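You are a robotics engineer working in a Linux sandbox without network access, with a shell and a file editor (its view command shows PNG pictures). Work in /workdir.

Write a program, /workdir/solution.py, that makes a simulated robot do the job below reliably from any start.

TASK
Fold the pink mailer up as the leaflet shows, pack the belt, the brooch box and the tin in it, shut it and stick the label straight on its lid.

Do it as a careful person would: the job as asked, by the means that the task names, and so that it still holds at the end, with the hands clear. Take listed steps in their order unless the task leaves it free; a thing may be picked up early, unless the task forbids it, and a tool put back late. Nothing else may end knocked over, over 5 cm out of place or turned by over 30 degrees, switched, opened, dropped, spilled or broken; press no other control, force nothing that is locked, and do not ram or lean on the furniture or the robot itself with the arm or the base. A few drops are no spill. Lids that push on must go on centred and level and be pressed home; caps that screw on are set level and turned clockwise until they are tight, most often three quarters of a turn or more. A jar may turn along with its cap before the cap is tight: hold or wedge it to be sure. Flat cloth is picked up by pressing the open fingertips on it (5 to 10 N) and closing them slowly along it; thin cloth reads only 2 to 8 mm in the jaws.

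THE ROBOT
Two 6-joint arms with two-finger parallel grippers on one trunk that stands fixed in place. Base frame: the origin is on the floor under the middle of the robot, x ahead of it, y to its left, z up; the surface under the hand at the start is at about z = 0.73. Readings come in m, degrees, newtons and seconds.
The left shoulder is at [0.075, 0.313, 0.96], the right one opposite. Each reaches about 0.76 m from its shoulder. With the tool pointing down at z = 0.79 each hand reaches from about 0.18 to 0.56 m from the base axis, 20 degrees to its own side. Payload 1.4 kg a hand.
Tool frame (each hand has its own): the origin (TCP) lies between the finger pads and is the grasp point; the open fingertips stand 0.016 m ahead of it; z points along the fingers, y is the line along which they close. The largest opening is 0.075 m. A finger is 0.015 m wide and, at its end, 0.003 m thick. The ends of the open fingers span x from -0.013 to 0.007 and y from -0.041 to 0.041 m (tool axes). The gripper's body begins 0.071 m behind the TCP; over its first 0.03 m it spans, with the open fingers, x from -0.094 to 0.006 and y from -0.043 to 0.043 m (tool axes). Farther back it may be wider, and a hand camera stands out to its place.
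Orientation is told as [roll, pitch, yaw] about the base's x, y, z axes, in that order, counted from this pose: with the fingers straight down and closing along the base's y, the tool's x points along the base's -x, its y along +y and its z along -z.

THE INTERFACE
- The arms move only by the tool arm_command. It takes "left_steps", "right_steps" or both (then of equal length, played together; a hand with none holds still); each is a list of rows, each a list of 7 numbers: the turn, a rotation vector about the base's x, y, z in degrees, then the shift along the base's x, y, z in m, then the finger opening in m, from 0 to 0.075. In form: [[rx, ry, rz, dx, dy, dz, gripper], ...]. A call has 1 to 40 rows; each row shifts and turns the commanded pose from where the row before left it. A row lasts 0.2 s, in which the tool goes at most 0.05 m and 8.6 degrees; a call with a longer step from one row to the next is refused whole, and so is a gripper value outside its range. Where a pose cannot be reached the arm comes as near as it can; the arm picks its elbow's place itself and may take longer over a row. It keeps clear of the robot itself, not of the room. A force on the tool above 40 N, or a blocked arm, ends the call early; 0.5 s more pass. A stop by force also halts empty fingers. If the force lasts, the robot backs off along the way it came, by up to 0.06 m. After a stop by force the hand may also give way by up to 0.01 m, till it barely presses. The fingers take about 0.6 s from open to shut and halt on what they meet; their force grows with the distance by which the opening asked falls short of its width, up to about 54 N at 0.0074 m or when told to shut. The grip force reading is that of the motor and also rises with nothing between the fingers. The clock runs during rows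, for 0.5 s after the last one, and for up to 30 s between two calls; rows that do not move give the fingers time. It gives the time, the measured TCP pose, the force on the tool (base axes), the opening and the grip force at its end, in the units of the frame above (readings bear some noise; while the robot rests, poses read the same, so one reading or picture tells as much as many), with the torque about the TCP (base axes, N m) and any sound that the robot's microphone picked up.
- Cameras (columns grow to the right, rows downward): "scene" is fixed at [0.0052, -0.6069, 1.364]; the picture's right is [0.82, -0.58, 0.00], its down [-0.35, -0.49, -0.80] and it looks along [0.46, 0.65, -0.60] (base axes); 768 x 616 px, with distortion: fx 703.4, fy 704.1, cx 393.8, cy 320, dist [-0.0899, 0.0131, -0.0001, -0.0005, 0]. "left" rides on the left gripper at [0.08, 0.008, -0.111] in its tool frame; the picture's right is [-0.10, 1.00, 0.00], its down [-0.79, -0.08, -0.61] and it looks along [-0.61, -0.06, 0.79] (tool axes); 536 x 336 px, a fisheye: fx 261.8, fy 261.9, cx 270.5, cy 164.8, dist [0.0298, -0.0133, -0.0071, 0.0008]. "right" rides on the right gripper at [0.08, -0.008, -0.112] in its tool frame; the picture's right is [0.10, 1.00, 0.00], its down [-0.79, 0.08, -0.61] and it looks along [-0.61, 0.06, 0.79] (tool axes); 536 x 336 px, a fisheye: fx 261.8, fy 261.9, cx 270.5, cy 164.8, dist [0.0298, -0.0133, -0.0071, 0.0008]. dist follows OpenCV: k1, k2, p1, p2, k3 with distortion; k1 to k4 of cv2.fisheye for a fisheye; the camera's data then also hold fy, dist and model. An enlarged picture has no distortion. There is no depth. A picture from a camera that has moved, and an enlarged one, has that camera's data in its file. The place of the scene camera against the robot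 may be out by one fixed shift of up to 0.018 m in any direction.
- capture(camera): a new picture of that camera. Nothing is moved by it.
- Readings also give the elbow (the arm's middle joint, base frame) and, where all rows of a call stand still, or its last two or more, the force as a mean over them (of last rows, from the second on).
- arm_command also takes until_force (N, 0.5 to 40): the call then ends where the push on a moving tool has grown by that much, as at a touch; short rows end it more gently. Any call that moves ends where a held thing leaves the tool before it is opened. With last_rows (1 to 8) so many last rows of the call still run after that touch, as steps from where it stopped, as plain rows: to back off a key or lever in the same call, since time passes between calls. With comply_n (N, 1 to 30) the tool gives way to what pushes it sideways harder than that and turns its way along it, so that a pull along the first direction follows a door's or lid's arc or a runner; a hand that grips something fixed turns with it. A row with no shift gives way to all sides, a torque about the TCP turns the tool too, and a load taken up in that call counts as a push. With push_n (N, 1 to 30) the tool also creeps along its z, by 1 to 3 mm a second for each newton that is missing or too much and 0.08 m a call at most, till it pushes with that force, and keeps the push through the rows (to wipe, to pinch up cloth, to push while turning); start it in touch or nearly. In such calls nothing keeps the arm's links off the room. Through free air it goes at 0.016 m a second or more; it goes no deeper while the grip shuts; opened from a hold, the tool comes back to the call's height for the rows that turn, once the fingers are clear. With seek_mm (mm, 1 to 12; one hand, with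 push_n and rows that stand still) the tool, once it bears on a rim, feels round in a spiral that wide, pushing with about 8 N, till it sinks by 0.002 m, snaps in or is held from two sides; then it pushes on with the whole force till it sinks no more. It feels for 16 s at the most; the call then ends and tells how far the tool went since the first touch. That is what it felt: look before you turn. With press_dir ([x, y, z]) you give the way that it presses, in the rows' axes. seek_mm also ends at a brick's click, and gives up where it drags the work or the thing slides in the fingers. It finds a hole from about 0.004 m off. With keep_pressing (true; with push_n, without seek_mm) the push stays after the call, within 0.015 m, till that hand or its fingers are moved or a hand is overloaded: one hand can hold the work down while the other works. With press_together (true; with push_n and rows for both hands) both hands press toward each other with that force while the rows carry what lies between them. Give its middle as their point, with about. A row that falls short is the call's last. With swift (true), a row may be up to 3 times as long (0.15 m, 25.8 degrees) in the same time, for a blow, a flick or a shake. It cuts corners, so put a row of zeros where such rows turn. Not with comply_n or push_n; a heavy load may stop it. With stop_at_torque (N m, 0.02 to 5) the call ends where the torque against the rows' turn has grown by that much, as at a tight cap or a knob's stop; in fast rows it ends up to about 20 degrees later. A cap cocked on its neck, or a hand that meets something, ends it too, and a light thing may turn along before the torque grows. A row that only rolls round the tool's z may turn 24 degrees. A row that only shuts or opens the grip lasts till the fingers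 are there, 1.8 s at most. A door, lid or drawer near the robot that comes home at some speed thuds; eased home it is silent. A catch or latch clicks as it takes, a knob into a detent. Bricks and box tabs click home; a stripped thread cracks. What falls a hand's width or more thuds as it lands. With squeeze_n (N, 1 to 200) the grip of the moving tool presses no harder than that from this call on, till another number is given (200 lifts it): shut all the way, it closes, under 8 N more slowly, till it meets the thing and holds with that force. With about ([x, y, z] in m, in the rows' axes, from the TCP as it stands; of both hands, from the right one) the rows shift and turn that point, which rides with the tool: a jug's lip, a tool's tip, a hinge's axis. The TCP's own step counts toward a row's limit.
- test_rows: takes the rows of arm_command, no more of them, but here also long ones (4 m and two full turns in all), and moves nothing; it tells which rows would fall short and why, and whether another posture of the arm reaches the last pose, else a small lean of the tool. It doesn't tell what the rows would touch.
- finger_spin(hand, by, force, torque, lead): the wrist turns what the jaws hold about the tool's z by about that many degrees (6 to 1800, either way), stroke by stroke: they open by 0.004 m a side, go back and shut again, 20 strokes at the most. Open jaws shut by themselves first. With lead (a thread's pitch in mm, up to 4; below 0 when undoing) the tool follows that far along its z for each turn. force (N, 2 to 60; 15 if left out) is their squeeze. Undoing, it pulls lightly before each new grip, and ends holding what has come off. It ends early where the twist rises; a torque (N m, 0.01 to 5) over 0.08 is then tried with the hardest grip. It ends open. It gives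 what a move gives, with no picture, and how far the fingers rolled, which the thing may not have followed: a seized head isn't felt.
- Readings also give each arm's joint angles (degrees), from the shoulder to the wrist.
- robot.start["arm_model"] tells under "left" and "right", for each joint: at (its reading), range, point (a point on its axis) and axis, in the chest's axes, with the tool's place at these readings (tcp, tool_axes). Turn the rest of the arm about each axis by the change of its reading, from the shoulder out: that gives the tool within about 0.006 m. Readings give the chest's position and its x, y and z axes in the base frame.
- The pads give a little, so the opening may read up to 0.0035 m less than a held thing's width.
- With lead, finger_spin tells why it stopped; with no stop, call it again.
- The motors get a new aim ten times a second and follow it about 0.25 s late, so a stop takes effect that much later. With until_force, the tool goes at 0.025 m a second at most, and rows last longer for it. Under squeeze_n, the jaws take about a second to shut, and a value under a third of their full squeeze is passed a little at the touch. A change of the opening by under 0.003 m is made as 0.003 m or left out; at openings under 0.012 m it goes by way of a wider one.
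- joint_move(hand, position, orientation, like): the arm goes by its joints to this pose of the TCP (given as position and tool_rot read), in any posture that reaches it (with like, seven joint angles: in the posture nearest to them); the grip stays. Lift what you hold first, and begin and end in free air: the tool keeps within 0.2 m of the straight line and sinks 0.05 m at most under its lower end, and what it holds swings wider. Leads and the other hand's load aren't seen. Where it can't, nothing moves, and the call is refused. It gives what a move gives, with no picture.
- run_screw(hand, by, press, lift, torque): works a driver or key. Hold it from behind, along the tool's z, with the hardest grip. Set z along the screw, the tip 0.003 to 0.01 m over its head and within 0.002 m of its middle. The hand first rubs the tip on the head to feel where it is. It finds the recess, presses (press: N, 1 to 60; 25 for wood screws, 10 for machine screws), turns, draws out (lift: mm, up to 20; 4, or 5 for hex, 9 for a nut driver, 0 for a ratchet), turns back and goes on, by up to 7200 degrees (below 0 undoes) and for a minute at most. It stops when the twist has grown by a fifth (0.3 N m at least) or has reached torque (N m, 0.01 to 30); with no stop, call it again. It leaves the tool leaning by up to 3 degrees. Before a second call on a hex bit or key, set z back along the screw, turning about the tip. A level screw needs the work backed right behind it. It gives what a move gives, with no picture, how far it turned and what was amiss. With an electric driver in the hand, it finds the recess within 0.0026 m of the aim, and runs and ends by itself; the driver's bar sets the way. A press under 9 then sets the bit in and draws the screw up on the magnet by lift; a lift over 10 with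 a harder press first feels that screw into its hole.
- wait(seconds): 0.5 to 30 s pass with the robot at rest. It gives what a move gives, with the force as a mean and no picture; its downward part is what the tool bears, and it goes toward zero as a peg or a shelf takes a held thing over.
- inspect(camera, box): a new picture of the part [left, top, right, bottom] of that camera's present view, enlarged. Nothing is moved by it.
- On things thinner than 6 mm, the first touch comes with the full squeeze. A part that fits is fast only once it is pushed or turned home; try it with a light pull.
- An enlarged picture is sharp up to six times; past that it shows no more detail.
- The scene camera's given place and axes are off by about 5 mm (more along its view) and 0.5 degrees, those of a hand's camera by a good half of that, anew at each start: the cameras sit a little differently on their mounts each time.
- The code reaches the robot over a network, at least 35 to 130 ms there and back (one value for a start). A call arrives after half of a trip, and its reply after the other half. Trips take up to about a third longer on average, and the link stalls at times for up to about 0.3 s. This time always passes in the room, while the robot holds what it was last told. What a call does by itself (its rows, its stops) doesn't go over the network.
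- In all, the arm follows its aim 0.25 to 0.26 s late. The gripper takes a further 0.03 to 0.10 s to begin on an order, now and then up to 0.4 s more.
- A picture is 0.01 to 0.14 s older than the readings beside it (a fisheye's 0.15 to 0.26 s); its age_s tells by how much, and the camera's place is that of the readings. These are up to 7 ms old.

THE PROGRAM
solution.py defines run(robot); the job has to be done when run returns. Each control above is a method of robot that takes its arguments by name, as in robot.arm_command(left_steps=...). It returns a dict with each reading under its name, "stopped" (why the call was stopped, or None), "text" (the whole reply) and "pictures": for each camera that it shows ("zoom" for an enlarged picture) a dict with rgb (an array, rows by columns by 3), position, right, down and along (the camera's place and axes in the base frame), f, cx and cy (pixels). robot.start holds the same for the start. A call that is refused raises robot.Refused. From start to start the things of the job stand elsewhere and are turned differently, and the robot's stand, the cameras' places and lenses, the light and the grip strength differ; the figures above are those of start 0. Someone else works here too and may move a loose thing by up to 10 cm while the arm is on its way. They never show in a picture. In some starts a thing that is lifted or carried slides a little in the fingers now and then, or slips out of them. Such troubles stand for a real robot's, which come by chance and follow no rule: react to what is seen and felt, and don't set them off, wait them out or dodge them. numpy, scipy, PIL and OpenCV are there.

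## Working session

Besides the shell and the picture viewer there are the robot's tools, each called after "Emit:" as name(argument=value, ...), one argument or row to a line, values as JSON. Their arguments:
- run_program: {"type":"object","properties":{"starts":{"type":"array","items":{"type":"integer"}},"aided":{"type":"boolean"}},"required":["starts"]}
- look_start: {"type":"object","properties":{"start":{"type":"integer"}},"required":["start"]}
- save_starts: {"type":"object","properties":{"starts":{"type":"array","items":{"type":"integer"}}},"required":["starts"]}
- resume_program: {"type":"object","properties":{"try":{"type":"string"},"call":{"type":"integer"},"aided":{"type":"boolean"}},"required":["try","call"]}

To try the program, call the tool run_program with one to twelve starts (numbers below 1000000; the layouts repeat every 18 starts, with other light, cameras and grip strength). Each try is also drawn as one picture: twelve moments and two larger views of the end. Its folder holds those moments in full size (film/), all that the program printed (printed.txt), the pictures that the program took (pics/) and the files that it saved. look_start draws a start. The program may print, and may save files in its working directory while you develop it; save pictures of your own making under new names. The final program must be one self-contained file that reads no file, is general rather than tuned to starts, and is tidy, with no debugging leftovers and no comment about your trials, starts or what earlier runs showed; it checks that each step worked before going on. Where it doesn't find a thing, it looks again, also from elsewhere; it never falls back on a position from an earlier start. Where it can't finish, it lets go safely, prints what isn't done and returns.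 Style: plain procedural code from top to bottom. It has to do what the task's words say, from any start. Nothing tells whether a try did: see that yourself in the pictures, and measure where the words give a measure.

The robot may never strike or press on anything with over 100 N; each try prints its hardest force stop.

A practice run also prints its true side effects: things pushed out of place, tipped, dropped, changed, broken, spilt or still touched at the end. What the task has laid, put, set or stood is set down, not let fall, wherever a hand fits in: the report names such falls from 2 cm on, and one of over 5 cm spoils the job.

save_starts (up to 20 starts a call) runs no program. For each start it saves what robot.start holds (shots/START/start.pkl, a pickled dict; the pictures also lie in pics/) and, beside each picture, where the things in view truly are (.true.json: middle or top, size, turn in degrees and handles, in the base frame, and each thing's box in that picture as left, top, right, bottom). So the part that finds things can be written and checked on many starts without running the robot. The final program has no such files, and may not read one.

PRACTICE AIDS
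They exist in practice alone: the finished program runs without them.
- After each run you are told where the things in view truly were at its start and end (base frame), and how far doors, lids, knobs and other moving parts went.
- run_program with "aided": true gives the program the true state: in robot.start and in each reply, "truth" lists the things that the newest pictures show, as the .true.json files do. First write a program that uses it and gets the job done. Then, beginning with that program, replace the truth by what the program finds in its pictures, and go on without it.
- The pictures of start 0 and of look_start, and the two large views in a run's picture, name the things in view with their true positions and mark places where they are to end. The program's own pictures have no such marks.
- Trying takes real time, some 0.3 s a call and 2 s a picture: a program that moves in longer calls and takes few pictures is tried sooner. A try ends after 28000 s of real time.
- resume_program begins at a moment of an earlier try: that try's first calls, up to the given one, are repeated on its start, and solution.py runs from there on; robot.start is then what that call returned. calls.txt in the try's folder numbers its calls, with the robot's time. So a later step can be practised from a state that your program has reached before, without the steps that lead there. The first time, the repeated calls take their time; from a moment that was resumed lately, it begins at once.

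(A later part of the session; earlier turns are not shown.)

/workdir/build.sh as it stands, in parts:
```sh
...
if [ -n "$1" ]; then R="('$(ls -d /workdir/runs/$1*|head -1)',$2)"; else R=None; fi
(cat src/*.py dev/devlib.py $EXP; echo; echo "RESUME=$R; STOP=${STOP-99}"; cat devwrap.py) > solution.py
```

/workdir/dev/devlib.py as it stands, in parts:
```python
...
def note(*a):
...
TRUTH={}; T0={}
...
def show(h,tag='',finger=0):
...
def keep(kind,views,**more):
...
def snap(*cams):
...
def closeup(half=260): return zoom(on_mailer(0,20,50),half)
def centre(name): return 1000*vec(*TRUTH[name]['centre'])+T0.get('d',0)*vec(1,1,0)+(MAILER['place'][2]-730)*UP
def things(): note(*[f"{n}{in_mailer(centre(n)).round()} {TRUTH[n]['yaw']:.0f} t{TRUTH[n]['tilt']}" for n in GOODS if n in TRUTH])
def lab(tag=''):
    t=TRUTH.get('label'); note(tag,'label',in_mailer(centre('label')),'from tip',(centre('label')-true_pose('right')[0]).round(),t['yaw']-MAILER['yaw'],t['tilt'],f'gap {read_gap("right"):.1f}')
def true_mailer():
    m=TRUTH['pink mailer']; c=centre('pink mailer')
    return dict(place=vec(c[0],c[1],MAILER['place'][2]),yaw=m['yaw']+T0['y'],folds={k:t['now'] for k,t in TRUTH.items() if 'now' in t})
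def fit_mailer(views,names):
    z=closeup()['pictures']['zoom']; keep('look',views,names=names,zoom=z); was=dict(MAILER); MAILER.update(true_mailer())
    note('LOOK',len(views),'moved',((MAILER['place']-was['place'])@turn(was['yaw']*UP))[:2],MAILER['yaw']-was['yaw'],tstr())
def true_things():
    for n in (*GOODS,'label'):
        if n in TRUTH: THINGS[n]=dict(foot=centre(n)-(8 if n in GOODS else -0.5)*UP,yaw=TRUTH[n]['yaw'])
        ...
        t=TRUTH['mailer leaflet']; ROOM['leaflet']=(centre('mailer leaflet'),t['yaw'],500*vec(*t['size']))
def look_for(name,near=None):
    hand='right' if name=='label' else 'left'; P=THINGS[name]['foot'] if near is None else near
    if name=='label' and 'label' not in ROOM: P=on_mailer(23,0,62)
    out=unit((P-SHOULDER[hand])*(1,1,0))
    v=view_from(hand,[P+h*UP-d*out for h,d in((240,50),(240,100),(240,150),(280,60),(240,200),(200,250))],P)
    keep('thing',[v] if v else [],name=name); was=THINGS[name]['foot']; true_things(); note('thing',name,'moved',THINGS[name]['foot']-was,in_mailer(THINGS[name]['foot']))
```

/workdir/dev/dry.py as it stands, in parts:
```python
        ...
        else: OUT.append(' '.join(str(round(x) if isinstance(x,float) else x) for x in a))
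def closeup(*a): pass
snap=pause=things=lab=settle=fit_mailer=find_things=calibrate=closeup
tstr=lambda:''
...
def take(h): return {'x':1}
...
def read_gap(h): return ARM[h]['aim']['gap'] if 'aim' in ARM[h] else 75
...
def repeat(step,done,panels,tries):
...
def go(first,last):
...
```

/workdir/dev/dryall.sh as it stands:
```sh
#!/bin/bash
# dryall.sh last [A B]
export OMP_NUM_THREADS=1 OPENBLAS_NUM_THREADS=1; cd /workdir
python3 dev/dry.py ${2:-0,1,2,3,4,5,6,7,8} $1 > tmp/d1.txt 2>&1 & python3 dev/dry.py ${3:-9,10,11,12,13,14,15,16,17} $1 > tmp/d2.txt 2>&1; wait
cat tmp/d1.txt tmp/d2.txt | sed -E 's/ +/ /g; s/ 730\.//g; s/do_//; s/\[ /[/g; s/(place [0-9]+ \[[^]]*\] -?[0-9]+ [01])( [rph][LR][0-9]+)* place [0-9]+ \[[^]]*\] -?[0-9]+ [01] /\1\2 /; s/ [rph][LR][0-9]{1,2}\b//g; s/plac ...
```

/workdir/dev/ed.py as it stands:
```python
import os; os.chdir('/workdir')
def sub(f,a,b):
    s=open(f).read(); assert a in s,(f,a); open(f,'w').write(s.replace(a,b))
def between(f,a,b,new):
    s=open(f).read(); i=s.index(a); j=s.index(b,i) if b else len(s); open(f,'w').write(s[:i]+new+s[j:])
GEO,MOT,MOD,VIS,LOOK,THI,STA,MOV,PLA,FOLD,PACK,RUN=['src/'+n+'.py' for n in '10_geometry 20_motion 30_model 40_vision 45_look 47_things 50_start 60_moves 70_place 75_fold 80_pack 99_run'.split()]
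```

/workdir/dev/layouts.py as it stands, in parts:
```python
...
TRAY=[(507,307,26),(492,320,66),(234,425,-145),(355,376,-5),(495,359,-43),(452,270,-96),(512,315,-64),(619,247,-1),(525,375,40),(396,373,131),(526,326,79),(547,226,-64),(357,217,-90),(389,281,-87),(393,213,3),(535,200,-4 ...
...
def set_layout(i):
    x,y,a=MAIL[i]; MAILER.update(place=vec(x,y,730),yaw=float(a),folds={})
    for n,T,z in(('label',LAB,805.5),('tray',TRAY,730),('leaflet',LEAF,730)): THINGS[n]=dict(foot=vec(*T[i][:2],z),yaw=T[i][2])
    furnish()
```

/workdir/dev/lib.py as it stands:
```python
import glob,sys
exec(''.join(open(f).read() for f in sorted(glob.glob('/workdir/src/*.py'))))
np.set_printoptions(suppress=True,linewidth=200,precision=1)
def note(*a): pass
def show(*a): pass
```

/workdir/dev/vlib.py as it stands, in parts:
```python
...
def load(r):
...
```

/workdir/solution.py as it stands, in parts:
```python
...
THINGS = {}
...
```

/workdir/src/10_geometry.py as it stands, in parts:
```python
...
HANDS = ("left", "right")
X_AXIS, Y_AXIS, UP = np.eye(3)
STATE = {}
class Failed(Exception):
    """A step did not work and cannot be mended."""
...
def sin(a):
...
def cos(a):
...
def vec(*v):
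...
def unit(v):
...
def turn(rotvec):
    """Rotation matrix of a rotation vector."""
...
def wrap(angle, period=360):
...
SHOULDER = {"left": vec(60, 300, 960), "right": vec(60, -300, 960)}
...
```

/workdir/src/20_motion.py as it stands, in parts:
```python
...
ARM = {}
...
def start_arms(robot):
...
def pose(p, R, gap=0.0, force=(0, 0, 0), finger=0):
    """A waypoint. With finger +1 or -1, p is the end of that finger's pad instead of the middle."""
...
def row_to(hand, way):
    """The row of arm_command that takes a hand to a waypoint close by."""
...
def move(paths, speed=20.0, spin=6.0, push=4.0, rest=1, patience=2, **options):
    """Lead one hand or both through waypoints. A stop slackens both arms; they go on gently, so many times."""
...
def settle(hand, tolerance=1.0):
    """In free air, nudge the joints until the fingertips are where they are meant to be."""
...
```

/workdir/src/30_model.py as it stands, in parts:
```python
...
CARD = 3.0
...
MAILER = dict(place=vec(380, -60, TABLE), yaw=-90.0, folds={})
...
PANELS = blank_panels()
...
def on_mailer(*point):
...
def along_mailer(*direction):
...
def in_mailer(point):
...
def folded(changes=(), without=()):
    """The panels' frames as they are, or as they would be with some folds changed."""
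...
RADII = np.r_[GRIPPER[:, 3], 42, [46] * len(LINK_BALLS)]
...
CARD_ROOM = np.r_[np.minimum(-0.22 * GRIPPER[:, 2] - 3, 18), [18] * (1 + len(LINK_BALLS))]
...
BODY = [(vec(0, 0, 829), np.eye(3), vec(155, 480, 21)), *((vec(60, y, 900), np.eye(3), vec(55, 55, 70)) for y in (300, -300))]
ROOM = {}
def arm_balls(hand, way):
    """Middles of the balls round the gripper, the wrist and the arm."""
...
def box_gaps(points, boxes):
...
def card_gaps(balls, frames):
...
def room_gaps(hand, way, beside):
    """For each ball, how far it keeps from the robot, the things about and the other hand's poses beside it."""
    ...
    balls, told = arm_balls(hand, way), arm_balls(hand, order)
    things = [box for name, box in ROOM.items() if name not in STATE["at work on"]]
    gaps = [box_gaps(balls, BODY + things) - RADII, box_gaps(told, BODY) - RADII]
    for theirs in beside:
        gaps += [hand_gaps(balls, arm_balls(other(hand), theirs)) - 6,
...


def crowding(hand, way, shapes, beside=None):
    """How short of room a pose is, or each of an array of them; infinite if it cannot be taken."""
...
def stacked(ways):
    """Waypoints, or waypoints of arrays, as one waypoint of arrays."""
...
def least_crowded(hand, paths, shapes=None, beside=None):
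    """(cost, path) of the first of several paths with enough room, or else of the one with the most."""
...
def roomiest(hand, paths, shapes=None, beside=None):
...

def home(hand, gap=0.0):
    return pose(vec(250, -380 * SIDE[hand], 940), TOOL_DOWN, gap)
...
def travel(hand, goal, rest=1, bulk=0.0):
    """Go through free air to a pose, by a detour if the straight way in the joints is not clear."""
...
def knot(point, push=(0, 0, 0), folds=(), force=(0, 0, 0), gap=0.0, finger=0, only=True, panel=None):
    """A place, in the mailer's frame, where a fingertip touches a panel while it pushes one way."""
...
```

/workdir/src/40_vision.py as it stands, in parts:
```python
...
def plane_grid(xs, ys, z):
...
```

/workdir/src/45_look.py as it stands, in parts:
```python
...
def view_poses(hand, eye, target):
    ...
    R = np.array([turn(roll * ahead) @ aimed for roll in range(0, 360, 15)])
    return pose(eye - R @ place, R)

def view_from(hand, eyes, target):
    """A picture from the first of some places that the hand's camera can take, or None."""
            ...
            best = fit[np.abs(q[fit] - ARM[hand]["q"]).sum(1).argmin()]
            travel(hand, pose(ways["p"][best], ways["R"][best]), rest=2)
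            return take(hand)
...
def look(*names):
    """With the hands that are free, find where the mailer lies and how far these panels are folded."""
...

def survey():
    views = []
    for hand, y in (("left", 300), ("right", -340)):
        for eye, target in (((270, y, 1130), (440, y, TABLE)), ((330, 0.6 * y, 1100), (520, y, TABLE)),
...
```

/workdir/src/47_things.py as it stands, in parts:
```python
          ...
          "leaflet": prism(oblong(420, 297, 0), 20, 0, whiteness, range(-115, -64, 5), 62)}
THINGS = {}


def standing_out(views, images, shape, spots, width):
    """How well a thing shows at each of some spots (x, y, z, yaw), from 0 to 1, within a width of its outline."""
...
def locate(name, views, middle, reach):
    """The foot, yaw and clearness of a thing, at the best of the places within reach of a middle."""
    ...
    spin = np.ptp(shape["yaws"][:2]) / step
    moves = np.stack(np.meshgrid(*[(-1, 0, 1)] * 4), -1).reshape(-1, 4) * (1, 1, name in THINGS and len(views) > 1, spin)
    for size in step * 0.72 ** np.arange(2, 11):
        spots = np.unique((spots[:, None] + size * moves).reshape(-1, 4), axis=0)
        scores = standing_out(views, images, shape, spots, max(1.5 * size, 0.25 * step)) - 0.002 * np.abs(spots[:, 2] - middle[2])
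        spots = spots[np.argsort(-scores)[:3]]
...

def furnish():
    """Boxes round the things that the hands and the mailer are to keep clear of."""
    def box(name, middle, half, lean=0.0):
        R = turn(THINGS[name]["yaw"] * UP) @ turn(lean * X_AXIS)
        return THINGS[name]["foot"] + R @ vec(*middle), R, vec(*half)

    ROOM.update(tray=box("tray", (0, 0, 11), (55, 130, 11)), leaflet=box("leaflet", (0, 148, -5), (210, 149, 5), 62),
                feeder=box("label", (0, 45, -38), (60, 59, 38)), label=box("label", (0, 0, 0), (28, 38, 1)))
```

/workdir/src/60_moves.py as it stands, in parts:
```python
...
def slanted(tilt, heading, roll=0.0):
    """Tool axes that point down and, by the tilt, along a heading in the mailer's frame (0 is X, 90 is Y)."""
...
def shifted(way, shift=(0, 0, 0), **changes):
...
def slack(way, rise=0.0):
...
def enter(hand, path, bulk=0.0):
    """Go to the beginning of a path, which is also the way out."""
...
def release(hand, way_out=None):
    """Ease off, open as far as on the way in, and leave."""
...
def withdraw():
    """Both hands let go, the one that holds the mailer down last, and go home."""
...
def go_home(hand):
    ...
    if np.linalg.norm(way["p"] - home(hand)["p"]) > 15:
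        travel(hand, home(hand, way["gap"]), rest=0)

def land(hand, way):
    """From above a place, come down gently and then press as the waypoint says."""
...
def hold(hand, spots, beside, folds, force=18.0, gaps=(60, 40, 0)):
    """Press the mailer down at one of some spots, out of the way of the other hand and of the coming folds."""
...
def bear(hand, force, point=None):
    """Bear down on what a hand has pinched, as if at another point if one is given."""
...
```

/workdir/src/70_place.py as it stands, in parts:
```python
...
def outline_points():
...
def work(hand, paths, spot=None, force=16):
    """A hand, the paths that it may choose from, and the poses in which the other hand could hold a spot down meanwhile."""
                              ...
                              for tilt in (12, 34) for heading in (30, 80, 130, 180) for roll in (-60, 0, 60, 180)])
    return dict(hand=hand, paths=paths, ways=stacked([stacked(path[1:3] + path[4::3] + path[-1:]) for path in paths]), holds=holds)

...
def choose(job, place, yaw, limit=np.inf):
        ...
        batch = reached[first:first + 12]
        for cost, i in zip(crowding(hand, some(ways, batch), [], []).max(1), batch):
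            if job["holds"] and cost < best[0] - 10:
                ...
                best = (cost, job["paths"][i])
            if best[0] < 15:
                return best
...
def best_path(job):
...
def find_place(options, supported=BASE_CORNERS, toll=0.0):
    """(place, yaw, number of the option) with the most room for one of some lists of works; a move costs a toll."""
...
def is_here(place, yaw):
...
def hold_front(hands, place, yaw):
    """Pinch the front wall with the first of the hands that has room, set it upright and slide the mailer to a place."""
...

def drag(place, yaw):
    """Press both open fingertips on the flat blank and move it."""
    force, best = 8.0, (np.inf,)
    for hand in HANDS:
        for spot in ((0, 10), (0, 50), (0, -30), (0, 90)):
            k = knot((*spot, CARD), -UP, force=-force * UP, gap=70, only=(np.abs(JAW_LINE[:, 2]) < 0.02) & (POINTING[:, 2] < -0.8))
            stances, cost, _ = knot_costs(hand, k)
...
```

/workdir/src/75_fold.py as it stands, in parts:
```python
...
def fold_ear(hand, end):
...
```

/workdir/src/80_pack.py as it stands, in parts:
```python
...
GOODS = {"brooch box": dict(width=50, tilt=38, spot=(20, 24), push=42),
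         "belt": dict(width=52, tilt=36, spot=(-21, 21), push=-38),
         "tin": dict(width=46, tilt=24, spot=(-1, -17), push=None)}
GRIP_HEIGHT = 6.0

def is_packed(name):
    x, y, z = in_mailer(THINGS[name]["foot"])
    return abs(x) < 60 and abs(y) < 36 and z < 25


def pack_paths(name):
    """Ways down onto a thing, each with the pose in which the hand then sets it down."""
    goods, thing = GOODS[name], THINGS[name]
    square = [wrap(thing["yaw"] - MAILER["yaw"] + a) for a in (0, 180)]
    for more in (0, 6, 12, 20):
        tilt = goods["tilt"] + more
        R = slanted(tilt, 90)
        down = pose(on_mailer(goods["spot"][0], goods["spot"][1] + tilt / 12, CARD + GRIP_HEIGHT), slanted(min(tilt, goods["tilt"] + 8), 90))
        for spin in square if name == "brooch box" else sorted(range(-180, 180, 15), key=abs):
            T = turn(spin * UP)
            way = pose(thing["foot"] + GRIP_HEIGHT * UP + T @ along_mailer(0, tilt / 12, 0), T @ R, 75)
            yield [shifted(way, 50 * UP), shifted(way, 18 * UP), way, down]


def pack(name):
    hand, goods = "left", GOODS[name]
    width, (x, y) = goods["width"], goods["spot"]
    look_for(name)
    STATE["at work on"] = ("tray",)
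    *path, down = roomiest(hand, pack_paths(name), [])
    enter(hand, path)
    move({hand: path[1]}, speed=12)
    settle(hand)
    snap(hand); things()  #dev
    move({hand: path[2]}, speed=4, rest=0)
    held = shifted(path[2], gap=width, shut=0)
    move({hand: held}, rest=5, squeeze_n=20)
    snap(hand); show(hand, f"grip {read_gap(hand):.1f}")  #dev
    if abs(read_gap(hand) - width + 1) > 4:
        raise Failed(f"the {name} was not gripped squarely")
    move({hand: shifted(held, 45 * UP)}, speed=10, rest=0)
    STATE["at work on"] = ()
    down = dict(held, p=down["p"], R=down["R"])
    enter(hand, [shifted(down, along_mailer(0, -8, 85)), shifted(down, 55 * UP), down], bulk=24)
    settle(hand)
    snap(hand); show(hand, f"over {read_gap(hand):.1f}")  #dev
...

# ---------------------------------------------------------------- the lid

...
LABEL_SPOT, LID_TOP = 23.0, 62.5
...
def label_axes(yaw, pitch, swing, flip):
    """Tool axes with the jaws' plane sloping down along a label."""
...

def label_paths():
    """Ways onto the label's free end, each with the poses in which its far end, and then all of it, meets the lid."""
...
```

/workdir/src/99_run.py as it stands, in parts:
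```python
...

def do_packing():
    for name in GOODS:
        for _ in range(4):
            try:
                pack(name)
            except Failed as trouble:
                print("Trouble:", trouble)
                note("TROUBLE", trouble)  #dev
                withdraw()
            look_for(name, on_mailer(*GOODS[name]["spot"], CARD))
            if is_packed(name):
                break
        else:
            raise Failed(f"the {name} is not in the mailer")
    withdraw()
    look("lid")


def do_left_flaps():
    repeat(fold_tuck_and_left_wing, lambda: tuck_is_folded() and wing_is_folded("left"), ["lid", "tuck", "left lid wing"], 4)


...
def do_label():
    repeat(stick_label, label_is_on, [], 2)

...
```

```bash
cd /workdir; export OMP_NUM_THREADS=1 OPENBLAS_NUM_THREADS=1; cat > tmp/l2.py <<'E'
exec(open('/workdir/dev/vlib.py').read()); exec(open('/workdir/dev/layouts.py').read())
class Rb: start=pickle.load(open('/workdir/shots/16/start.pkl','rb'))
start_arms(Rb()); [row_to(h,home(h)) for h in HANDS]
TL=(0,8,16,24,32,38,46,54)
STATE['at work on']=('tray',)
for i in range(18):
    set_layout(i); x,y,a=TRAY[i]; s=''
    for n,d,b in(('belt',-80,0),('brooch box',0,4),('tin',80,0)):
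        P=vec(x,y,742)+turn(a*UP)@vec(0,d,0); s+=f' | {P[0]:.0f},{P[1]:.0f} '
        for t in TL:
            spins=np.arange(0,360,15) if not b else a+b+np.arange(0,360,90)
            c=[crowding('left',stacked([w,shifted(w,50*UP)]),[]).max() for sp in spins for w in[pose(P,turn((sp-MAILER['yaw'])*UP)@slanted(t,90),75)]]
            s+=f'{sum(v<100 for v in c):2} '
    print(f'{i:2}',s)
ROOM.clear(); MAILER.update(place=vec(350,-15,730),yaw=-90.,folds={k:90 for k in PANELS if 'lid' not in k and k!='tuck'})
for n,g in GOODS.items():
  for hd,roll in((90,0),(90,180),(60,0),(30,0),(0,0)):
    print(n,hd,roll,[round(min(999,crowding('left',stacked([pose(on_mailer(g['spot'][0],g['spot'][1],9),slanted(t,hd,roll),g['width']+6)]),[folded()]).max())) for t in TL])
E
python3 tmp/l2.py
```

```text
 0  | 542,235 10 15 14 14 14 12 12 12  | 507,307  2  2  2  2  2  2  2  2  | 472,379 16 15 14 14 13 13 12 12 
 1  | 565,287  6 15 15 13 13 12 11 11  | 492,320  3  3  2  2  2  2  2  2  | 419,353 16 15 14 14 14 12 12 12 
 2  | 188,491  1  0  0  0  0  0  0  0  | 234,425  1  0  1  1  0  0  0  0  | 280,359 17 12 10  6  6  4  4  2 
 3  | 348,296 15 15 15 13 13 13 10  8  | 355,376  3  3  3  2  2  2  2  1  | 362,456 16 15 15 14 13 13 12 11 
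 4  | 440,300 15 15 15 13 13 13 11 11  | 495,359  2  2  2  2  2  2  2  2  | 550,418  6 15 15 13 13 12 11 11 
 5  | 372,278 16 15 14 14 13 12 12 10  | 452,270  3  3  3  3  3  3  2  1  | 532,262 16 15 14 14 14 13 12 12 
 6  | 440,280 15 15 15 14 13 13 12 11  | 512,315  2  2  2  2  2  2  2  2  | 584,350  3  0 10 11 11 11 11 10 
 7  | 618,167  0  0  0  5  7  9  9  9  | 619,247  0  0  0  1  1  1  1  1  | 620,327  0  0  0  7  9  9  9  9 
 8  | 576,314  4  6 13 12 11 11 11 11  | 525,375  2  2  2  2  2  2  2  2  | 474,436 15 15 15 14 13 13 12 11 
 9  | 456,425 15 15 15 14 13 13 12 11  | 396,373  2  2  2  2  2  2  2  2  | 336,321 16 15 14 14 13 11  8  6 
10  | 605,311  0  0  4  9  9 10 10 10  | 526,326  3  3  3  3  3  2  2  2  | 447,341 16 15 14 14 14 12 12 12 
11  | 475,191 15 15 15 13 13 13 13 11  | 547,226  0  2  2  2  2  2  2  2  | 619,261  0  0  0  7  9  9 10 10 
12  | 277,217 16 13  9  7  5  5  2  2  | 357,217  3  3  2  2  2  2  2  2  | 437,217 15 15 15 14 13 13 12 11 
13  | 309,277 16 15 14 11  7  7  6  5  | 389,281  3  3  3  3  2  2  2  2  | 469,285 15 15 15 14 13 13 12 11 
14  | 397,133 16 15 15 14 13 13 12 11  | 393,213  3  3  2  2  2  2  2  2  | 389,293 15 15 15 13 13 13 11 11 
15  | 529,120  7 15 14 14 12 12 12 12  | 535,200  2  3  3  3  2  2  2  2  | 541,280 12 15 15 14 13 13 12 12 
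16  | 360,319 16 15 14 14 13 12 11  8  | 440,311  3  3  3  3  3  3  2  1  | 520,303 15 15 15 14 13 13 13 11 
17  | 737,320  0  0  0  0  0  0  1  5  | 658,333  0  0  0  0  1  1  1  1  | 579,346  4  2 12 12 12 11 11 11 
brooch box 90 0 [999, 999, 999, 999, 999, 421, 182, 999]
brooch box 90 180 [999, 999, 999, 999, 999, 999, 999, 999]
brooch box 60 0 [999, 999, 999, 999, 999, 999, 999, 999]
brooch box 30 0 [999, 999, 999, 999, 999, 999, 999, 999]
brooch box 0 0 [999, 999, 999, 999, 999, 999, 999, 999]
belt 90 0 [999, 999, 999, 999, 999, 278, 232, 999]
belt 90 180 [999, 999, 999, 999, 999, 999, 999, 999]
belt 60 0 [999, 999, 999, 999, 999, 999, 999, 999]
belt 30 0 [999, 999, 999, 999, 999, 999, 999, 999]
belt 0 0 [999, 999, 999, 999, 999, 999, 999, 999]
tin 90 0 [999, 999, 999, 66, 394, 999, 999, 999]
tin 90 180 [999, 999, 999, 999, 999, 999, 999, 999]
tin 60 0 [999, 999, 999, 999, 538, 999, 512, 999]
tin 30 0 [999, 999, 999, 637, 999, 538, 525, 999]
tin 0 0 [999, 999, 999, 999, 999, 999, 999, 999]
```

```bash
cd /workdir; export OMP_NUM_THREADS=1 OPENBLAS_NUM_THREADS=1; python3 - <<'E'
exec(open('/workdir/dev/ed.py').read())
sub(MOD,'''    things = [box for name, box in ROOM.items() if name not in STATE["at work on"]]
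    gaps = [box_gaps(balls, BODY + things) - RADII, box_gaps(told, BODY) - RADII]
''','''    gaps = [box_gaps(balls, BODY) - RADII, box_gaps(told, BODY) - RADII]
    for name, box in ROOM.items():
        gaps.append(box_gaps(balls, [box]) - RADII + (20 - CARD_ROOM) * (name in STATE["at work on"]))
''')
sub(MOD,'''def home(hand, gap=0.0):''','''def home(hand, gap=75.0):''')
sub(MOV,'travel(hand, home(hand, way["gap"]), rest=0)','travel(hand, home(hand), rest=0)')
sub(LOOK,'pose(ways["p"][best], ways["R"][best])','pose(ways["p"][best], ways["R"][best], 75)')
sub(LOOK,'return pose(eye - R @ place, R)','return pose(eye - R @ place, R, 75)')
between(LOOK,'\n\ndef survey():','','')
sub(THI,'''(1, 1, name in THINGS and len(views) > 1, spin)''','(1, 1, spin)')
sub(THI,'''np.stack(np.meshgrid(*[(-1, 0, 1)] * 4), -1).reshape(-1, 4) * (1, 1, spin)''','''np.stack(np.meshgrid((-1, 0, 1), (-1, 0, 1), 0, (-spin, 0, spin)), -1).reshape(-1, 4)''')
sub(THI,''' - 0.002 * np.abs(spots[:, 2] - middle[2])''','')
between(THI,'def furnish','','''def furnish():
    """Boxes round the things that the hands and the mailer are to keep clear of."""
    def box(name, middle, half, lean=0.0):
        R = turn(THINGS[name]["yaw"] * UP) @ turn(lean * X_AXIS)
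        return THINGS[name]["foot"] + R @ vec(*middle), R, vec(*half)

    ROOM.clear()
    ROOM.update(tray=box("tray", (0, 0, 6), (55, 130, 6)), leaflet=box("leaflet", (0, 148, -5), (210, 149, 5), 62),
                feeder=box("feeder", (0, 45, -38), (60, 59, 38)))
    if THINGS["label"]["foot"][2] > MAILER["place"][2] + FEEDER_TOP - 5:
        ROOM["label"] = box("label", (0, 0, 0), (28, 38, 1))
    ROOM.update({name: box(name, (0, 0, 8), (23, 23, 8)) for name in GOODS if not is_inside(THINGS[name]["foot"])})


def is_inside(point):
    return (np.abs(in_mailer(point)[:2]) < (82, 54)).all()


def on_ground(point):
    """The point under this one on the tray's floor, on the mailer's base or on the table."""
    in_tray = (np.abs((point - THINGS["tray"]["foot"]) @ turn(THINGS["tray"]["yaw"] * UP))[:2] < (55, 130)).all()
    return vec(*point[:2], MAILER["place"][2] + (6 if in_tray else CARD * is_inside(point)))


def spot(name, views, middle, reach):
    """Note where a thing is, if it shows clearly within reach of a middle."""
    found = locate(name, views, middle, reach) if views else dict(clearness=0)
    if name in GOODS and found["clearness"] > CLEAR:
        found = locate(name, views, on_ground(found["foot"]), 6)
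    note("spot", name, len(views), *found.values(), off_truth(name, found))  #dev
    if found["clearness"] > CLEAR:
        THINGS[name] = found
    return found["clearness"] > CLEAR


def view_over(hand, point, height=250):
    out = unit((point - SHOULDER[hand]) * (1, 1, 0))
    view = view_from(hand, [point + (height + up) * UP - back * out for back in (50, 110, 170, 0, 230, 290) for up in (0, 50, -40)], point)
    keep("thing", [view] if view else [])  #dev
    return [view] if view else []


def survey():
    """Find the tray and its things on the left, the label on the right, and the leaflet behind the blank."""
    edge, table = STATE["table edge"], MAILER["place"][2]
    searches = (("left", 300, {"tray": 0, **dict.fromkeys(GOODS, 6)}), ("right", -330, {"label": FEEDER_TOP}))
    ahead = []
    for hand, y, heights in searches:
        views, missing = [], list(heights)
        for dx, dy in ((0, 0), (130, -70), (-90, 90), (130, 120), (-90, -110)):
            views += view_over(hand, vec(edge + 200 + dx, y + dy * np.sign(y), table), 400)
            if len(views) > 1:
                missing = [name for name in missing if not spot(name, views, vec(edge + 260, y, table + heights[name]), (260, 230))]
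            if not missing:
                break
        if missing:
            raise Failed(f"the {missing[0]} was not found")
        ahead += [view_from(hand, [vec(edge + x, 0.5 * y, 1100) for x in (110, 70, 150, 30)], vec(edge + 470, -60, table + 80))]
        go_home(hand)
    if not spot("leaflet", [view for view in ahead if view], vec(edge + 460, -60, table), (100, 300)):
        raise Failed("the leaflet was not found")
    THINGS["feeder"] = THINGS["label"]
    furnish()


def look_for(name, hand, places):
    """Find a thing anew, at the first of some places near which it shows."""
    for place in places:
        if spot(name, view_over(hand, place), place, 150):
            furnish()
            return
    raise Failed(f"the {name} is not to be seen")
''')
sub(THI,'THINGS = {}\n','THINGS = {}\nCLEAR = 0.2\nFEEDER_TOP = 75.5\n')

between(PACK,'def is_packed','# ---------------------------------------------------------------- the lid','''def is_packed(name):
    """Inside, and clear of where the lid's flaps come down."""
    x, y, _ = in_mailer(THINGS[name]["foot"])
    return abs(x) < 74 - GOODS[name]["width"] / 2 and GOODS[name]["width"] / 2 - 46 < y < 36


def grip_pose(foot, tilt, heading, gap):
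    ahead = along_mailer(cos(heading), sin(heading), 0)
    return pose(foot + GRIP_HEIGHT * UP + tilt / 12 * ahead, slanted(tilt, heading), gap)


def grips(name, foot, tilts, yaw=None):
    """Ways down onto a thing: onto a box by two of its faces, onto the others from any side."""
    square = name == "brooch box" and yaw is not None
    headings = yaw - MAILER["yaw"] + np.arange(0, 360, 90) if square else np.arange(0, 360, 10)
    for tilt in tilts:
        for heading in sorted(headings, key=lambda a: abs(wrap(a - 90))):
            way = grip_pose(foot, tilt, heading, GOODS[name]["width"] + (12 if is_inside(foot) else 20))
            yield [shifted(way, 55 * UP), shifted(way, 20 * UP), way]


def halfway_place(name, tilt):
    """A free place on the table where a thing can be set down as it is held, and taken again as it has to be."""
    around = outline_points()
    places = plane_grid(STATE["table edge"] + np.arange(60, 400, 30), np.arange(60, 480, 30), MAILER["place"][2]).reshape(-1, 3)
    for foot in sorted(places, key=lambda place: np.linalg.norm(place[:2] - (430, 240))):
        if min(box_gaps(foot, ROOM.values()), np.linalg.norm(around - foot, axis=1).min() - 30) > 55:
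            cost, path = least_crowded("left", grips(name, foot, [tilt]))
            if cost < 40:
                return path[-1]
    raise Failed(f"there is no free place for the {name}")


def pick(name, path):
    """Go down onto a thing, making sure on the way that it is still there, and lift it."""
    hand = "left"
    enter(hand, path)
    for level in (0, 1):
        move({hand: path[level]}, speed=12)
        settle(hand)
        was = THINGS[name]["foot"]
        view = take(hand)
        keep("thing", [view])  #dev
        if not spot(name, [view], was, 24) or np.linalg.norm(THINGS[name]["foot"] - was) > 20:
            raise Failed(f"the {name} is not where it was")
        path = [shifted(way, THINGS[name]["foot"] - was) for way in path]
        ARM[hand]["way_out"] = path[::-1]
    move({hand: path[1:]}, speed=4, rest=0)
    move({hand: shifted(path[2], gap=GOODS[name]["width"], shut=0)}, rest=5, squeeze_n=20)
    snap(hand); show(hand, f"grip {read_gap(hand):.1f}")  #dev
    if not -9 < read_gap(hand) - GOODS[name]["width"] < 3:
        raise Failed(f"the {name} was not gripped squarely")
    move({hand: shifted(path[0], gap=read_gap(hand), shut=0)}, speed=10, rest=0)
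    ARM[hand]["way_out"] = []


def put(name, down):
    """Carry what the left hand holds to a pose, set it down and open the fingers."""
    hand, width = "left", read_gap("left")
    down = dict(down, gap=width, shut=0)
    travel(hand, shifted(down, along_mailer(0, -8, 85)), bulk=24)
    settle(hand)
    snap(hand); show(hand, f"over {read_gap(hand):.1f}")  #dev
    if read_gap(hand) < width - 12:
        raise Failed(f"the {name} slipped out of the fingers")
    free = pose(down["p"], down["R"], width + 7)
    ARM[hand]["way_out"] = [free, shifted(free, 55 * UP), shifted(free, along_mailer(0, -8, 85))]
    move({hand: [shifted(down, 55 * UP), shifted(down, 8 * UP)]}, speed=8, rest=0)
    move({hand: shifted(down, -1 * UP, force=-2 * UP)}, speed=2, push=1)
    snap(hand); show(hand, "down"); things()  #dev
    move({hand: [free, free, shifted(free, 24 * UP)]}, speed=6, rest=0, squeeze_n=200)
    THINGS[name] = dict(THINGS[name], foot=on_ground(down["p"]))


def push_aside(name, down, width):
    """The hand does not fit beside a side wall, so a thing is pushed there with the shut fingers."""
    goods, hand = GOODS[name], "left"
    s = np.sign(goods["push"])
    behind = shifted(down, along_mailer(-s * (width / 2 + 11), 0, 1), gap=0.0)
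    end = shifted(behind, along_mailer(goods["push"] - goods["spot"][0] + s * 8, 0, 0))
    back = shifted(end, along_mailer(-s * 6, 0, 0))
    move({hand: [shifted(down, 24 * UP, gap=0.0), shifted(behind, 23 * UP)]}, speed=10, rest=0)
    ARM[hand]["way_out"] = [back, shifted(back, along_mailer(0, -6, 75))]
    move({hand: [behind, end, end, back]}, speed=5, rest=0)


def pack(name):
    """A thing that cannot be taken at the tilt at which it goes into the mailer is first moved to a handier place."""
    goods, thing = GOODS[name], THINGS[name]
    STATE["at work on"] = ("tray", *GOODS)
    ROOM.pop(name, None)
    cost, path = least_crowded("left", grips(name, thing["foot"], goods["tilt"] + vec(0, 4, -4, 8, 12), thing["yaw"]))
    direct = cost < 450
    if not direct:
        path = roomiest("left", grips(name, thing["foot"], range(0, 53, 4), thing["yaw"]))
    note("room", "left", cost)  #dev
    tilt = np.degrees(np.arccos(-path[0]["R"][2, 2]))
    down = (grip_pose(on_mailer(*goods["spot"], CARD), np.clip(tilt, goods["tilt"], goods["tilt"] + 8), 90, 0) if direct
            else halfway_place(name, tilt))
    pick(name, path)
    width = read_gap("left")
    put(name, down)
    if direct and goods["push"]:
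        push_aside(name, down, width)
    release("left")
    snap("left"); things()  #dev


''')
between(PACK,'def label_paths','','''def label_pick(swing, flip):
    """(cost, path) onto the label's free end; the flatter the fingers lie, the less they bend it."""
    label = THINGS["label"]
    grip, choices = label["foot"] + turn(label["yaw"] * UP) @ vec(0, -25, 4), []
    for pitch in (32, 40, 48, 56):
        way = pose(grip, label_axes(label["yaw"], pitch, swing, flip), 24 + (pitch - 32) / 2)
        path = [shifted(way, -35 * way["R"][:, 2]), way, shifted(way, 62 * UP, gap=0.0)]
        choices.append((least_crowded("right", [path])[0] + 0.6 * (pitch - 32) ** 2 + 0.04 * swing ** 2, path))
    return min(choices, key=lambda choice: choice[0])


def label_work():
    """Paths that take the label, bring its far end and then all of it down on the lid, and back out from under it."""
    paths, costs = [], []
    for swing in (0, 15, -15, 30, -30, 45, -45):
        for flip in (1, -1):
            cost, taking = label_pick(swing, flip)
            for pitch in (32, 40, 48, 56) if np.isfinite(cost) else ():
                R = label_axes(MAILER["yaw"], pitch, swing, flip)
                path = [pose(on_mailer(LABEL_SPOT - 1, 36 - 62 * cos(a), LID_TOP + 62 * sin(a)), R) for a in np.linspace(pitch + 4, 8, 5)]
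                path.append(shifted(path[-1], along_mailer(0, -30, 3), gap=10.0, taking=taking))
                short = np.maximum(CARD_ROOM - card_gaps(arm_balls("right", stacked(path[-2:])), folded()), 0)
                paths.append(path)
                costs.append(cost + 0.4 * (pitch - 32) ** 2 + (short ** 2).sum(1).max())
    if not paths:
        raise Failed("the label is out of reach")
    order = np.argsort(costs)
    return dict(work("right", [paths[i] for i in order]), tolls=np.sort(costs))


def stick_label():
    look_for("label", "right", [THINGS["feeder"]["foot"]] * 2)
    THINGS["feeder"] = THINGS["label"]
    furnish()
    STATE["at work on"] = ("feeder",)
    del ROOM["label"]
    job = label_work()
    place, yaw, _ = find_place([[job]], toll=250)
    if not is_here(place, yaw):
        drag(place, yaw, LID_TOP)
        return
    *lay, out = best_path(job)
    ready, grip, lifted = out["taking"]
    furnish()
    STATE["at work on"] = ("feeder", "label")
    enter("right", [ready, grip])
    settle("right")
    snap("right")  #dev
    move({"right": grip}, speed=5)
    settle("right")
    move({"right": shifted(grip, gap=0.0)}, rest=4, squeeze_n=200)
    snap("right"); lab("shut")  #dev
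    ARM["right"]["way_out"] = []
    move({"right": lifted}, speed=3)
    snap("right"); lab("lifted")  #dev
    del ROOM["label"]
    travel("right", shifted(lay[0], 25 * UP), bulk=10)
    settle("right")
    snap("right"); closeup(130); lab("over")  #dev
    move({"right": lay}, speed=3)
    free = shifted(lay[-1], 3 * UP, gap=10.0)
    hold("left", [(LABEL_SPOT, 22, LID_TOP)], [free, out], [], 6, (24, 0))
    move({"right": free}, rest=3)
    move({"right": out}, speed=2, rest=0)
    move({"right": shifted(out, along_mailer(0, -8, 30))}, rest=0)
    go_home("right")
    first = ARM["left"]["aim"]
    for y in (8, -6, -20, -32, 33):
        way, last = shifted(first, along_mailer(0, y - 22, 0)), ARM["left"]["aim"]
        move({"left": [slack(last), slack(last, 7), slack(way, 7)]}, speed=6, rest=0)
        ARM["left"]["way_out"] = [slack(way), slack(way, 8), slack(way, 25)]
        land("left", way)
    release("left")
    closeup(130); lab("end")  #dev
    look_for("label", "left", [on_mailer(LABEL_SPOT, 0, LID_TOP)] * 2)
''')
sub(PLA,'''holds=holds)''','''holds=holds,
                tolls=np.zeros(len(paths)))''')
sub(PLA,'''[], []).max(1), batch)''','''[], []).max(1) + job["tolls"][batch], batch)''')
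sub(PLA,'''            if best[0] < 15:''','''            if best[0] < 15 + job["tolls"][i]:''')
sub(PLA,'''def drag(place, yaw):
    """Press both open fingertips on the flat blank and move it."""''','''def drag(place, yaw, height=CARD):
    """Press both open fingertips on the flat blank, or on the shut lid, and move the mailer."""''')
sub(PLA,'''        for spot in ((0, 10), (0, 50), (0, -30), (0, 90)):
            k = knot((*spot, CARD),''','''        for spot in ((0, 10), (0, 50), (0, -30), (0, 90)) if height == CARD else ((0, 0),):
            k = knot((*spot, height),''')
between(RUN,'def do_packing','def do_left_flaps','''def do_packing():
    for name in GOODS:
        for attempt in range(7):
            here, inside = THINGS[name]["foot"], on_mailer(0, 0, CARD)
            look_for(name, "left", [here, inside, (here + inside) / 2, THINGS["tray"]["foot"], here + (60, 90, 0), here - (60, 90, 0)])
            if is_packed(name):
                break
            if attempt == 6:
                raise Failed(f"the {name} is not in the mailer")
            try:
                pack(name)
            except Failed as trouble:
                print("Trouble:", trouble)
                note("TROUBLE", trouble)  #dev
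                release("left")
            STATE["at work on"] = ()
    withdraw()
    look("lid")


''')
sub(RUN,"repeat(stick_label, label_is_on, [], 2)","repeat(stick_label, label_is_on, [], 4)")
D='dev/devlib.py'
between(D,'def centre(name)','def things()','''def centre(name):
    c=1000*vec(*TRUTH[name]['centre'])
    if not T0: m=TRUTH['pink mailer']; o=1000*vec(*m['centre']); T0.update(o=o,d=(MAILER['place']-o)*(1,1,0)+(MAILER['place'][2]-730)*UP,y=MAILER['yaw']-m['yaw']); note('frame',T0['d'],T0['y'])
    return turn(T0['y']*UP)@(c-T0['o'])+T0['o']+T0['d']
def off_truth(name,t):
    n={'tray':'order tray'}.get(name,name)
    return 'no truth' if n not in TRUTH or 'foot' not in t else f"off {(t['foot']-centre(n))[:2]} {wrap(t['yaw']-TRUTH[n]['yaw']-T0['y'],90):.0f}"
''')
between(D,'def true_things','','')
D='dev/dry.py'
sub(D,'fit_mailer=find_things=calibrate','fit_mailer=calibrate')
sub(D,'def closeup(*a): pass','def closeup(*a,**k): pass\nkeep=closeup')
between(D,'def look_for','class Rb','''def look_for(name,hand,places):
    if name=='label' and hand=='left': THINGS[name]=dict(foot=places[0],yaw=0)
    if not view_over(hand,places[0]): OUT.append('noview:'+name)
    furnish()
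def spot(*a): return True
_push=push_aside
def push_aside(name,down,w):
    _push(name,down,w); THINGS[name]['foot']=on_mailer(GOODS[name]['push'],GOODS[name]['spot'][1],3)
''')
between(D,"    x,y,a=TRAY[i]","    go(1","")
sub(D,"    go(1","    if os.environ.get('LOOK'): survey()\n    go(1")
sub('dev/layouts.py',"    furnish()","""    x,y,a=TRAY[i]; THINGS['feeder']=THINGS['label']
    for n,d,b in(('belt',-80,0),('brooch box',0,4),('tin',80,0)): THINGS[n]=dict(foot=vec(x,y,736)+turn(a*UP)@vec(0,d,0),yaw=a+b)
    furnish()""")
E
sed -i 's/; s\/place \/@\/g;/; s\/place \/@\/g; s\/ \\([0-9]+s\\)\/\/;/' dev/dryall.sh; time dev/dryall.sh 99 | sed -E 's/\| (front|back)_wall[^|]*//g; s/\| [a-z_]+ (\||$)/|/g; s/\| [a-z_]+ (\||$)/|/g; s/ p[LR][1-5][0-9][0-9]\b//g'
```

```text
layout 0 (393, -79, -114) | right_ears @0 [350 -30] -90 0 | left_ear @0 [350 -30] -90 0 | left_side | right_side @0 [350 -30] -90 0 | lid | label @27 [350 -30] -90 0
layout 1 (470, -51, -54) | right_ears @6 [366 -15] -90 0 | left_ear @3 [366 -15] -90 0 | left_side | right_side @3 [366 -15] -90 0 | lid | label @28 [366 -15] -90 0
layout 2 (272, 52, -105) 
layout 3 (342, -30, -108) | right_ears @10 [350 -15] -90 0 pR7341 | left_ear @9 [350 -15] -90 0 | left_side | right_side @9 [350 -15] -90 0 | left_flaps rR398 | label @27 [350 -15] -90 0
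layout 4 (344, -44, -98) | right_ears @3 [350 0] -90 0 | left_ear @0 [350 0] -90 0 | left_side | right_side @0 [350 0] -90 0 | lid | label @248 [350 0] -90 0 rR247 FAILED there is no free way for the right arm
layout 5 (410, -113, -86) | right_ears @4 [350 -15] -90 0 | left_ear @0 [350 -15] -90 0 | left_side | right_side @0 [350 -15] -90 0 | lid | label @287 [366 15] -74 0
layout 6 (333, -42, -52) | right_ears @12 [334 15] -90 0 !!['right', 'left'][-38 -54 36]-4 | left_ear @11 [334 15] -90 0 | left_side rL152 !!['left'][-79 32 22]-2 !!['left'][-79 32 16]-1 !!['right'][84 18 88]-3 | right_side @7 [350 45] -90 0 | lid | label @33 [350 45] -90 0 FAILED there is no free way for the right arm
layout 7 (461, -117, -95) | right_ears @27 [398 -15] -90 0 | left_ear @23 [398 -15] -90 0 | left_side | right_side @23 [398 -15] -90 0 | lid | label @23 [398 -15] -90 0
layout 8 (501, -44, -52) | right_ears @16 [390 -15] -90 0 | left_ear @16 [390 -15] -90 0 | left_side | right_side @16 [390 -15] -90 0 | lid | label @39 [390 -15] -90 0
layout 9 (297, -24, -96) | right_ears @132 [326 15] -90 0 | left_ear @94 [374 15] -106 0 | left_side | right_side @12 [350 60] -90 0 | right_wing rL113 | label @288 [366 15] -74 0
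layout 10 (330, -8, -109) | right_ears @13 [334 0] -90 0 pR6911 | left_ear @12 [334 0] -90 0 | left_side rL152 !!['left'][-79 32 22]-1 !!['left'][-79 32 16]-0 !!['right'][84 18 88]-3 | right_side @12 [334 0] -90 0 rR101 !!['right'][79 32 22]-2 !!['right'][79 32 16]-2 !!['left'][-84 32 80]-1 | left_flaps rR397 | label @105 [334 0] -90 0 rR102
layout 11 (459, -152, -127) | right_ears @6 [350 -30] -90 0 | left_ear @0 [350 -30] -90 0 | left_side | right_side @0 [350 -30] -90 0 | lid | label @27 [350 -30] -90 0
layout 12 (312, -157, -88) | right_ears @8 [350 -75] -90 0 | left_ear @7 [350 -75] -90 0 | left_side | right_side @3 [350 -30] -90 0 | lid | label @415 [366 -30] -82 0 rR158
layout 13 (347, -66, -88) | right_ears @7 [350 -15] -90 0 | left_ear @6 [350 -15] -90 0 | left_side | right_side @5 [350 -15] -90 0 | lid | label @27 [350 -15] -90 0
layout 14 (433, -158, -78) | right_ears @32 [358 -150] -90 0 | left_ear @32 [358 -150] -90 0 | left_side | right_side @7 [358 -30] -90 0 | lid | label @36 [358 -30] -90 0 FAILED there is no free way for the right arm
layout 15 (377, -116, -81) | right_ears @5 [350 -30] -90 0 | left_ear @0 [350 -30] -90 0 | left_side | right_side @0 [350 -30] -90 0 | lid | label @27 [350 -30] -90 0
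layout 16 (414, -95, -99) | right_ears @0 [350 -30] -90 0 | left_ear @0 [350 -30] -90 0 | left_side | right_side @0 [350 -30] -90 0 | lid | label @27 [350 -30] -90 0
layout 17 (442, -47, -81) | right_ears @6 [374 -15] -90 0 | left_ear @6 [374 -15] -90 0 | left_side | right_side @6 [374 -15] -90 0 | packing rL196 | label @31 [374 -15] -90 0
real	8m37.272s
user	13m50.863s
sys	1m39.377s
```

```bash
cd /workdir; export OMP_NUM_THREADS=1 OPENBLAS_NUM_THREADS=1; grep -A4 "layout 2 " tmp/d1.txt | cut -c1-300; cat > tmp/l3.py <<'E'
exec(open('/workdir/dev/dry.py').read().split("if ':' in sys.argv")[0])
for i,place in((16,(350,-15,-90)),(3,(350,15,-90)),(3,(350,15,-106)),(3,(334,30,-106))):
    start_arms(Rb()); set_layout(i); [row_to(h,home(h)) for h in HANDS]; STATE['table edge']=100
    MAILER.update(place=vec(*place[:2],730),yaw=place[2],folds={'front wall':82,'back wall':80})
    hold_front(['left'],MAILER['place'],MAILER['yaw']); bear('left',10); OUT.clear()
    if i==16:
        V=1; exec(open('/workdir/dev/explain.py').read()); V=1
    else: V=None; plan=_plan
    try: fold_ear('right','front'); fold_ear('right','back')
    except Failed as e: print(e)
    print(i,place,OUT)
E
python3 tmp/l3.py 2>&1 | cut -c1-150
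```

```text
layout 2 (272, 52, -105)
   do_front_wall place 415 [310. 135. 730.] -130 1 rL4 place 260 [310. 135. 730.] -130 1 rL0 place 260 [310. 135. 730.] -130 1 rL78 hR1 (15s)
   do_back_wall place 197 [270.  30. 730.] -98 0 rRinf FAILED there is no room to take hold of the front wall
layout 3 (342, -30, -108)
   do_front_wall place 59 [342. -30. 730.] -108 1 rL0 place 59 [342. -30. 730.] -108 1 rL8 hR5 (5s)
  plan right 163
    0 p[151. -74.  32.] tilt34 head150 cam-146 gap0 ik14 room36 +hands36 cardshort-26@[ 4.  2. -3.]
    1 p[125. -72.  12.] tilt34 head150 cam-146 gap0 ik14 room24 +hands24 cardshort-10@[ -2.   8. -42.]
    2 p[125. -60.  12.] tilt34 head150 cam-146 gap0 ik17 room34 +hands34 cardshort1@[ -2.   8. -42.]
    3 p[125. -49.  12.] tilt34 head150 cam-146 gap0 ik19 room44 +hands44 cardshort-2@[ -2.   8. -42.]
    4 p[122. -39.  12.] tilt34 head150 cam-146 gap0 ik22 room54 +hands54 cardshort-3@[-7.  2. -3.]
    5 p[117. -30.  12.] tilt34 head150 cam-146 gap0 ik24 room62 +hands62 cardshort-4@[ 4.  2. -3.]
    6 p[111. -23.  12.] tilt34 head150 cam-146 gap0 ik26 room69 +hands69 cardshort-3@[ 4.  2. -3.]
    7 p[103. -18.  12.] tilt34 head150 cam-146 gap0 ik27 room74 +hands74 cardshort-3@[ 4.  2. -3.]
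    8 p[ 93. -14.  12.] tilt34 head150 cam-146 gap0 ik28 room77 +hands71 cardshort-3@[ 4.  2. -3.]
    9 p[ 83. -14.  12.] tilt34 head150 cam-146 gap0 ik29 room78 +hands61 cardshort-2@[ 4.  2. -3.]
    10 p[ 73. -15.  12.] tilt45 head150 cam-131 gap0 ik25 room44 +hands44 cardshort-2@[ 4.  2. -3.]
    11 p[ 63. -20.  12.] tilt45 head150 cam-131 gap0 ik25 room39 +hands39 cardshort-2@[ 4. -2. -3.]
    12 p[ 55. -26.  12.] tilt45 head165 cam-116 gap0 ik34 room44 +hands44 cardshort0@[-79.  14. -70.]
    13 p[ 50. -34.  12.] tilt45 head165 cam-116 gap0 ik32 room35 +hands35 cardshort7@[ -4. -10. -55.]
  plan right 157
    0 p[151.  76.  28.] tilt12 head-135 cam-120 gap0 ik34 room33 +hands33 cardshort-4@[  -9.   27. -102.]
    1 p[125.  74.   8.] tilt23 head-150 cam-118 gap0 ik36 room30 +hands30 cardshort1@[  30.    0. -140.]
    2 p[125.  62.  10.] tilt34 head-150 cam-115 gap0 ik31 room21 +hands21 cardshort0@[  3.  -3. -19.]
    3 p[125.  52.  12.] tilt34 head-150 cam-115 gap0 ik32 room21 +hands21 cardshort-2@[  4.  -2. -10.]
    4 p[123.  42.  14.] tilt34 head-165 cam-130 gap0 ik50 room24 +hands24 cardshort-2@[ 4. -2. -3.]
    5 p[118.  33.  15.] tilt34 head180 cam-130 gap0 ik53 room40 +hands40 cardshort-2@[ 4. -2. -3.]
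    6 p[111.  25.  17.] tilt34 head180 cam-130 gap0 ik53 room45 +hands45 cardshort0@[  -9.   27. -102.]
    7 p[103.  20.  18.] tilt34 head165 cam-131 gap0 ik47 room73 +hands73 cardshort-3@[ 4.  2. -3.]
    8 p[93. 17. 18.] tilt34 head165 cam-131 gap0 ik46 room82 +hands82 cardshort-1@[ -33.   27. -102.]
    9 p[82. 16. 18.] tilt34 head150 cam-133 gap0 ik38 room87 +hands68 cardshort-1@[ -56.   27. -102.]
    10 p[71. 19. 18.] tilt45 head150 cam-131 gap0 ik33 room80 +hands78 cardshort-1@[  1.  -5. -30.]
    11 p[61. 24. 17.] tilt56 head150 cam-129 gap0 ik31 room75 +hands75 cardshort3@[ -79.  -27. -102.]
    12 p[54. 30. 16.] tilt56 head150 cam-129 gap0 ik32 room78 +hands78 cardshort4@[ -79.  -27. -102.]
    13 p[49. 37. 15.] tilt56 head150 cam-129 gap0 ik33 room78 +hands76 cardshort5@[ -79.  -27. -102.]
16 (350, -15, -90) []
  room left 0
3 (350, 15, -90) ['pR163', 'pR941']
3 (350, 15, -106) ['pR175', 'pR663']
3 (334, 30, -106) ['pR165', 'pR388']
```

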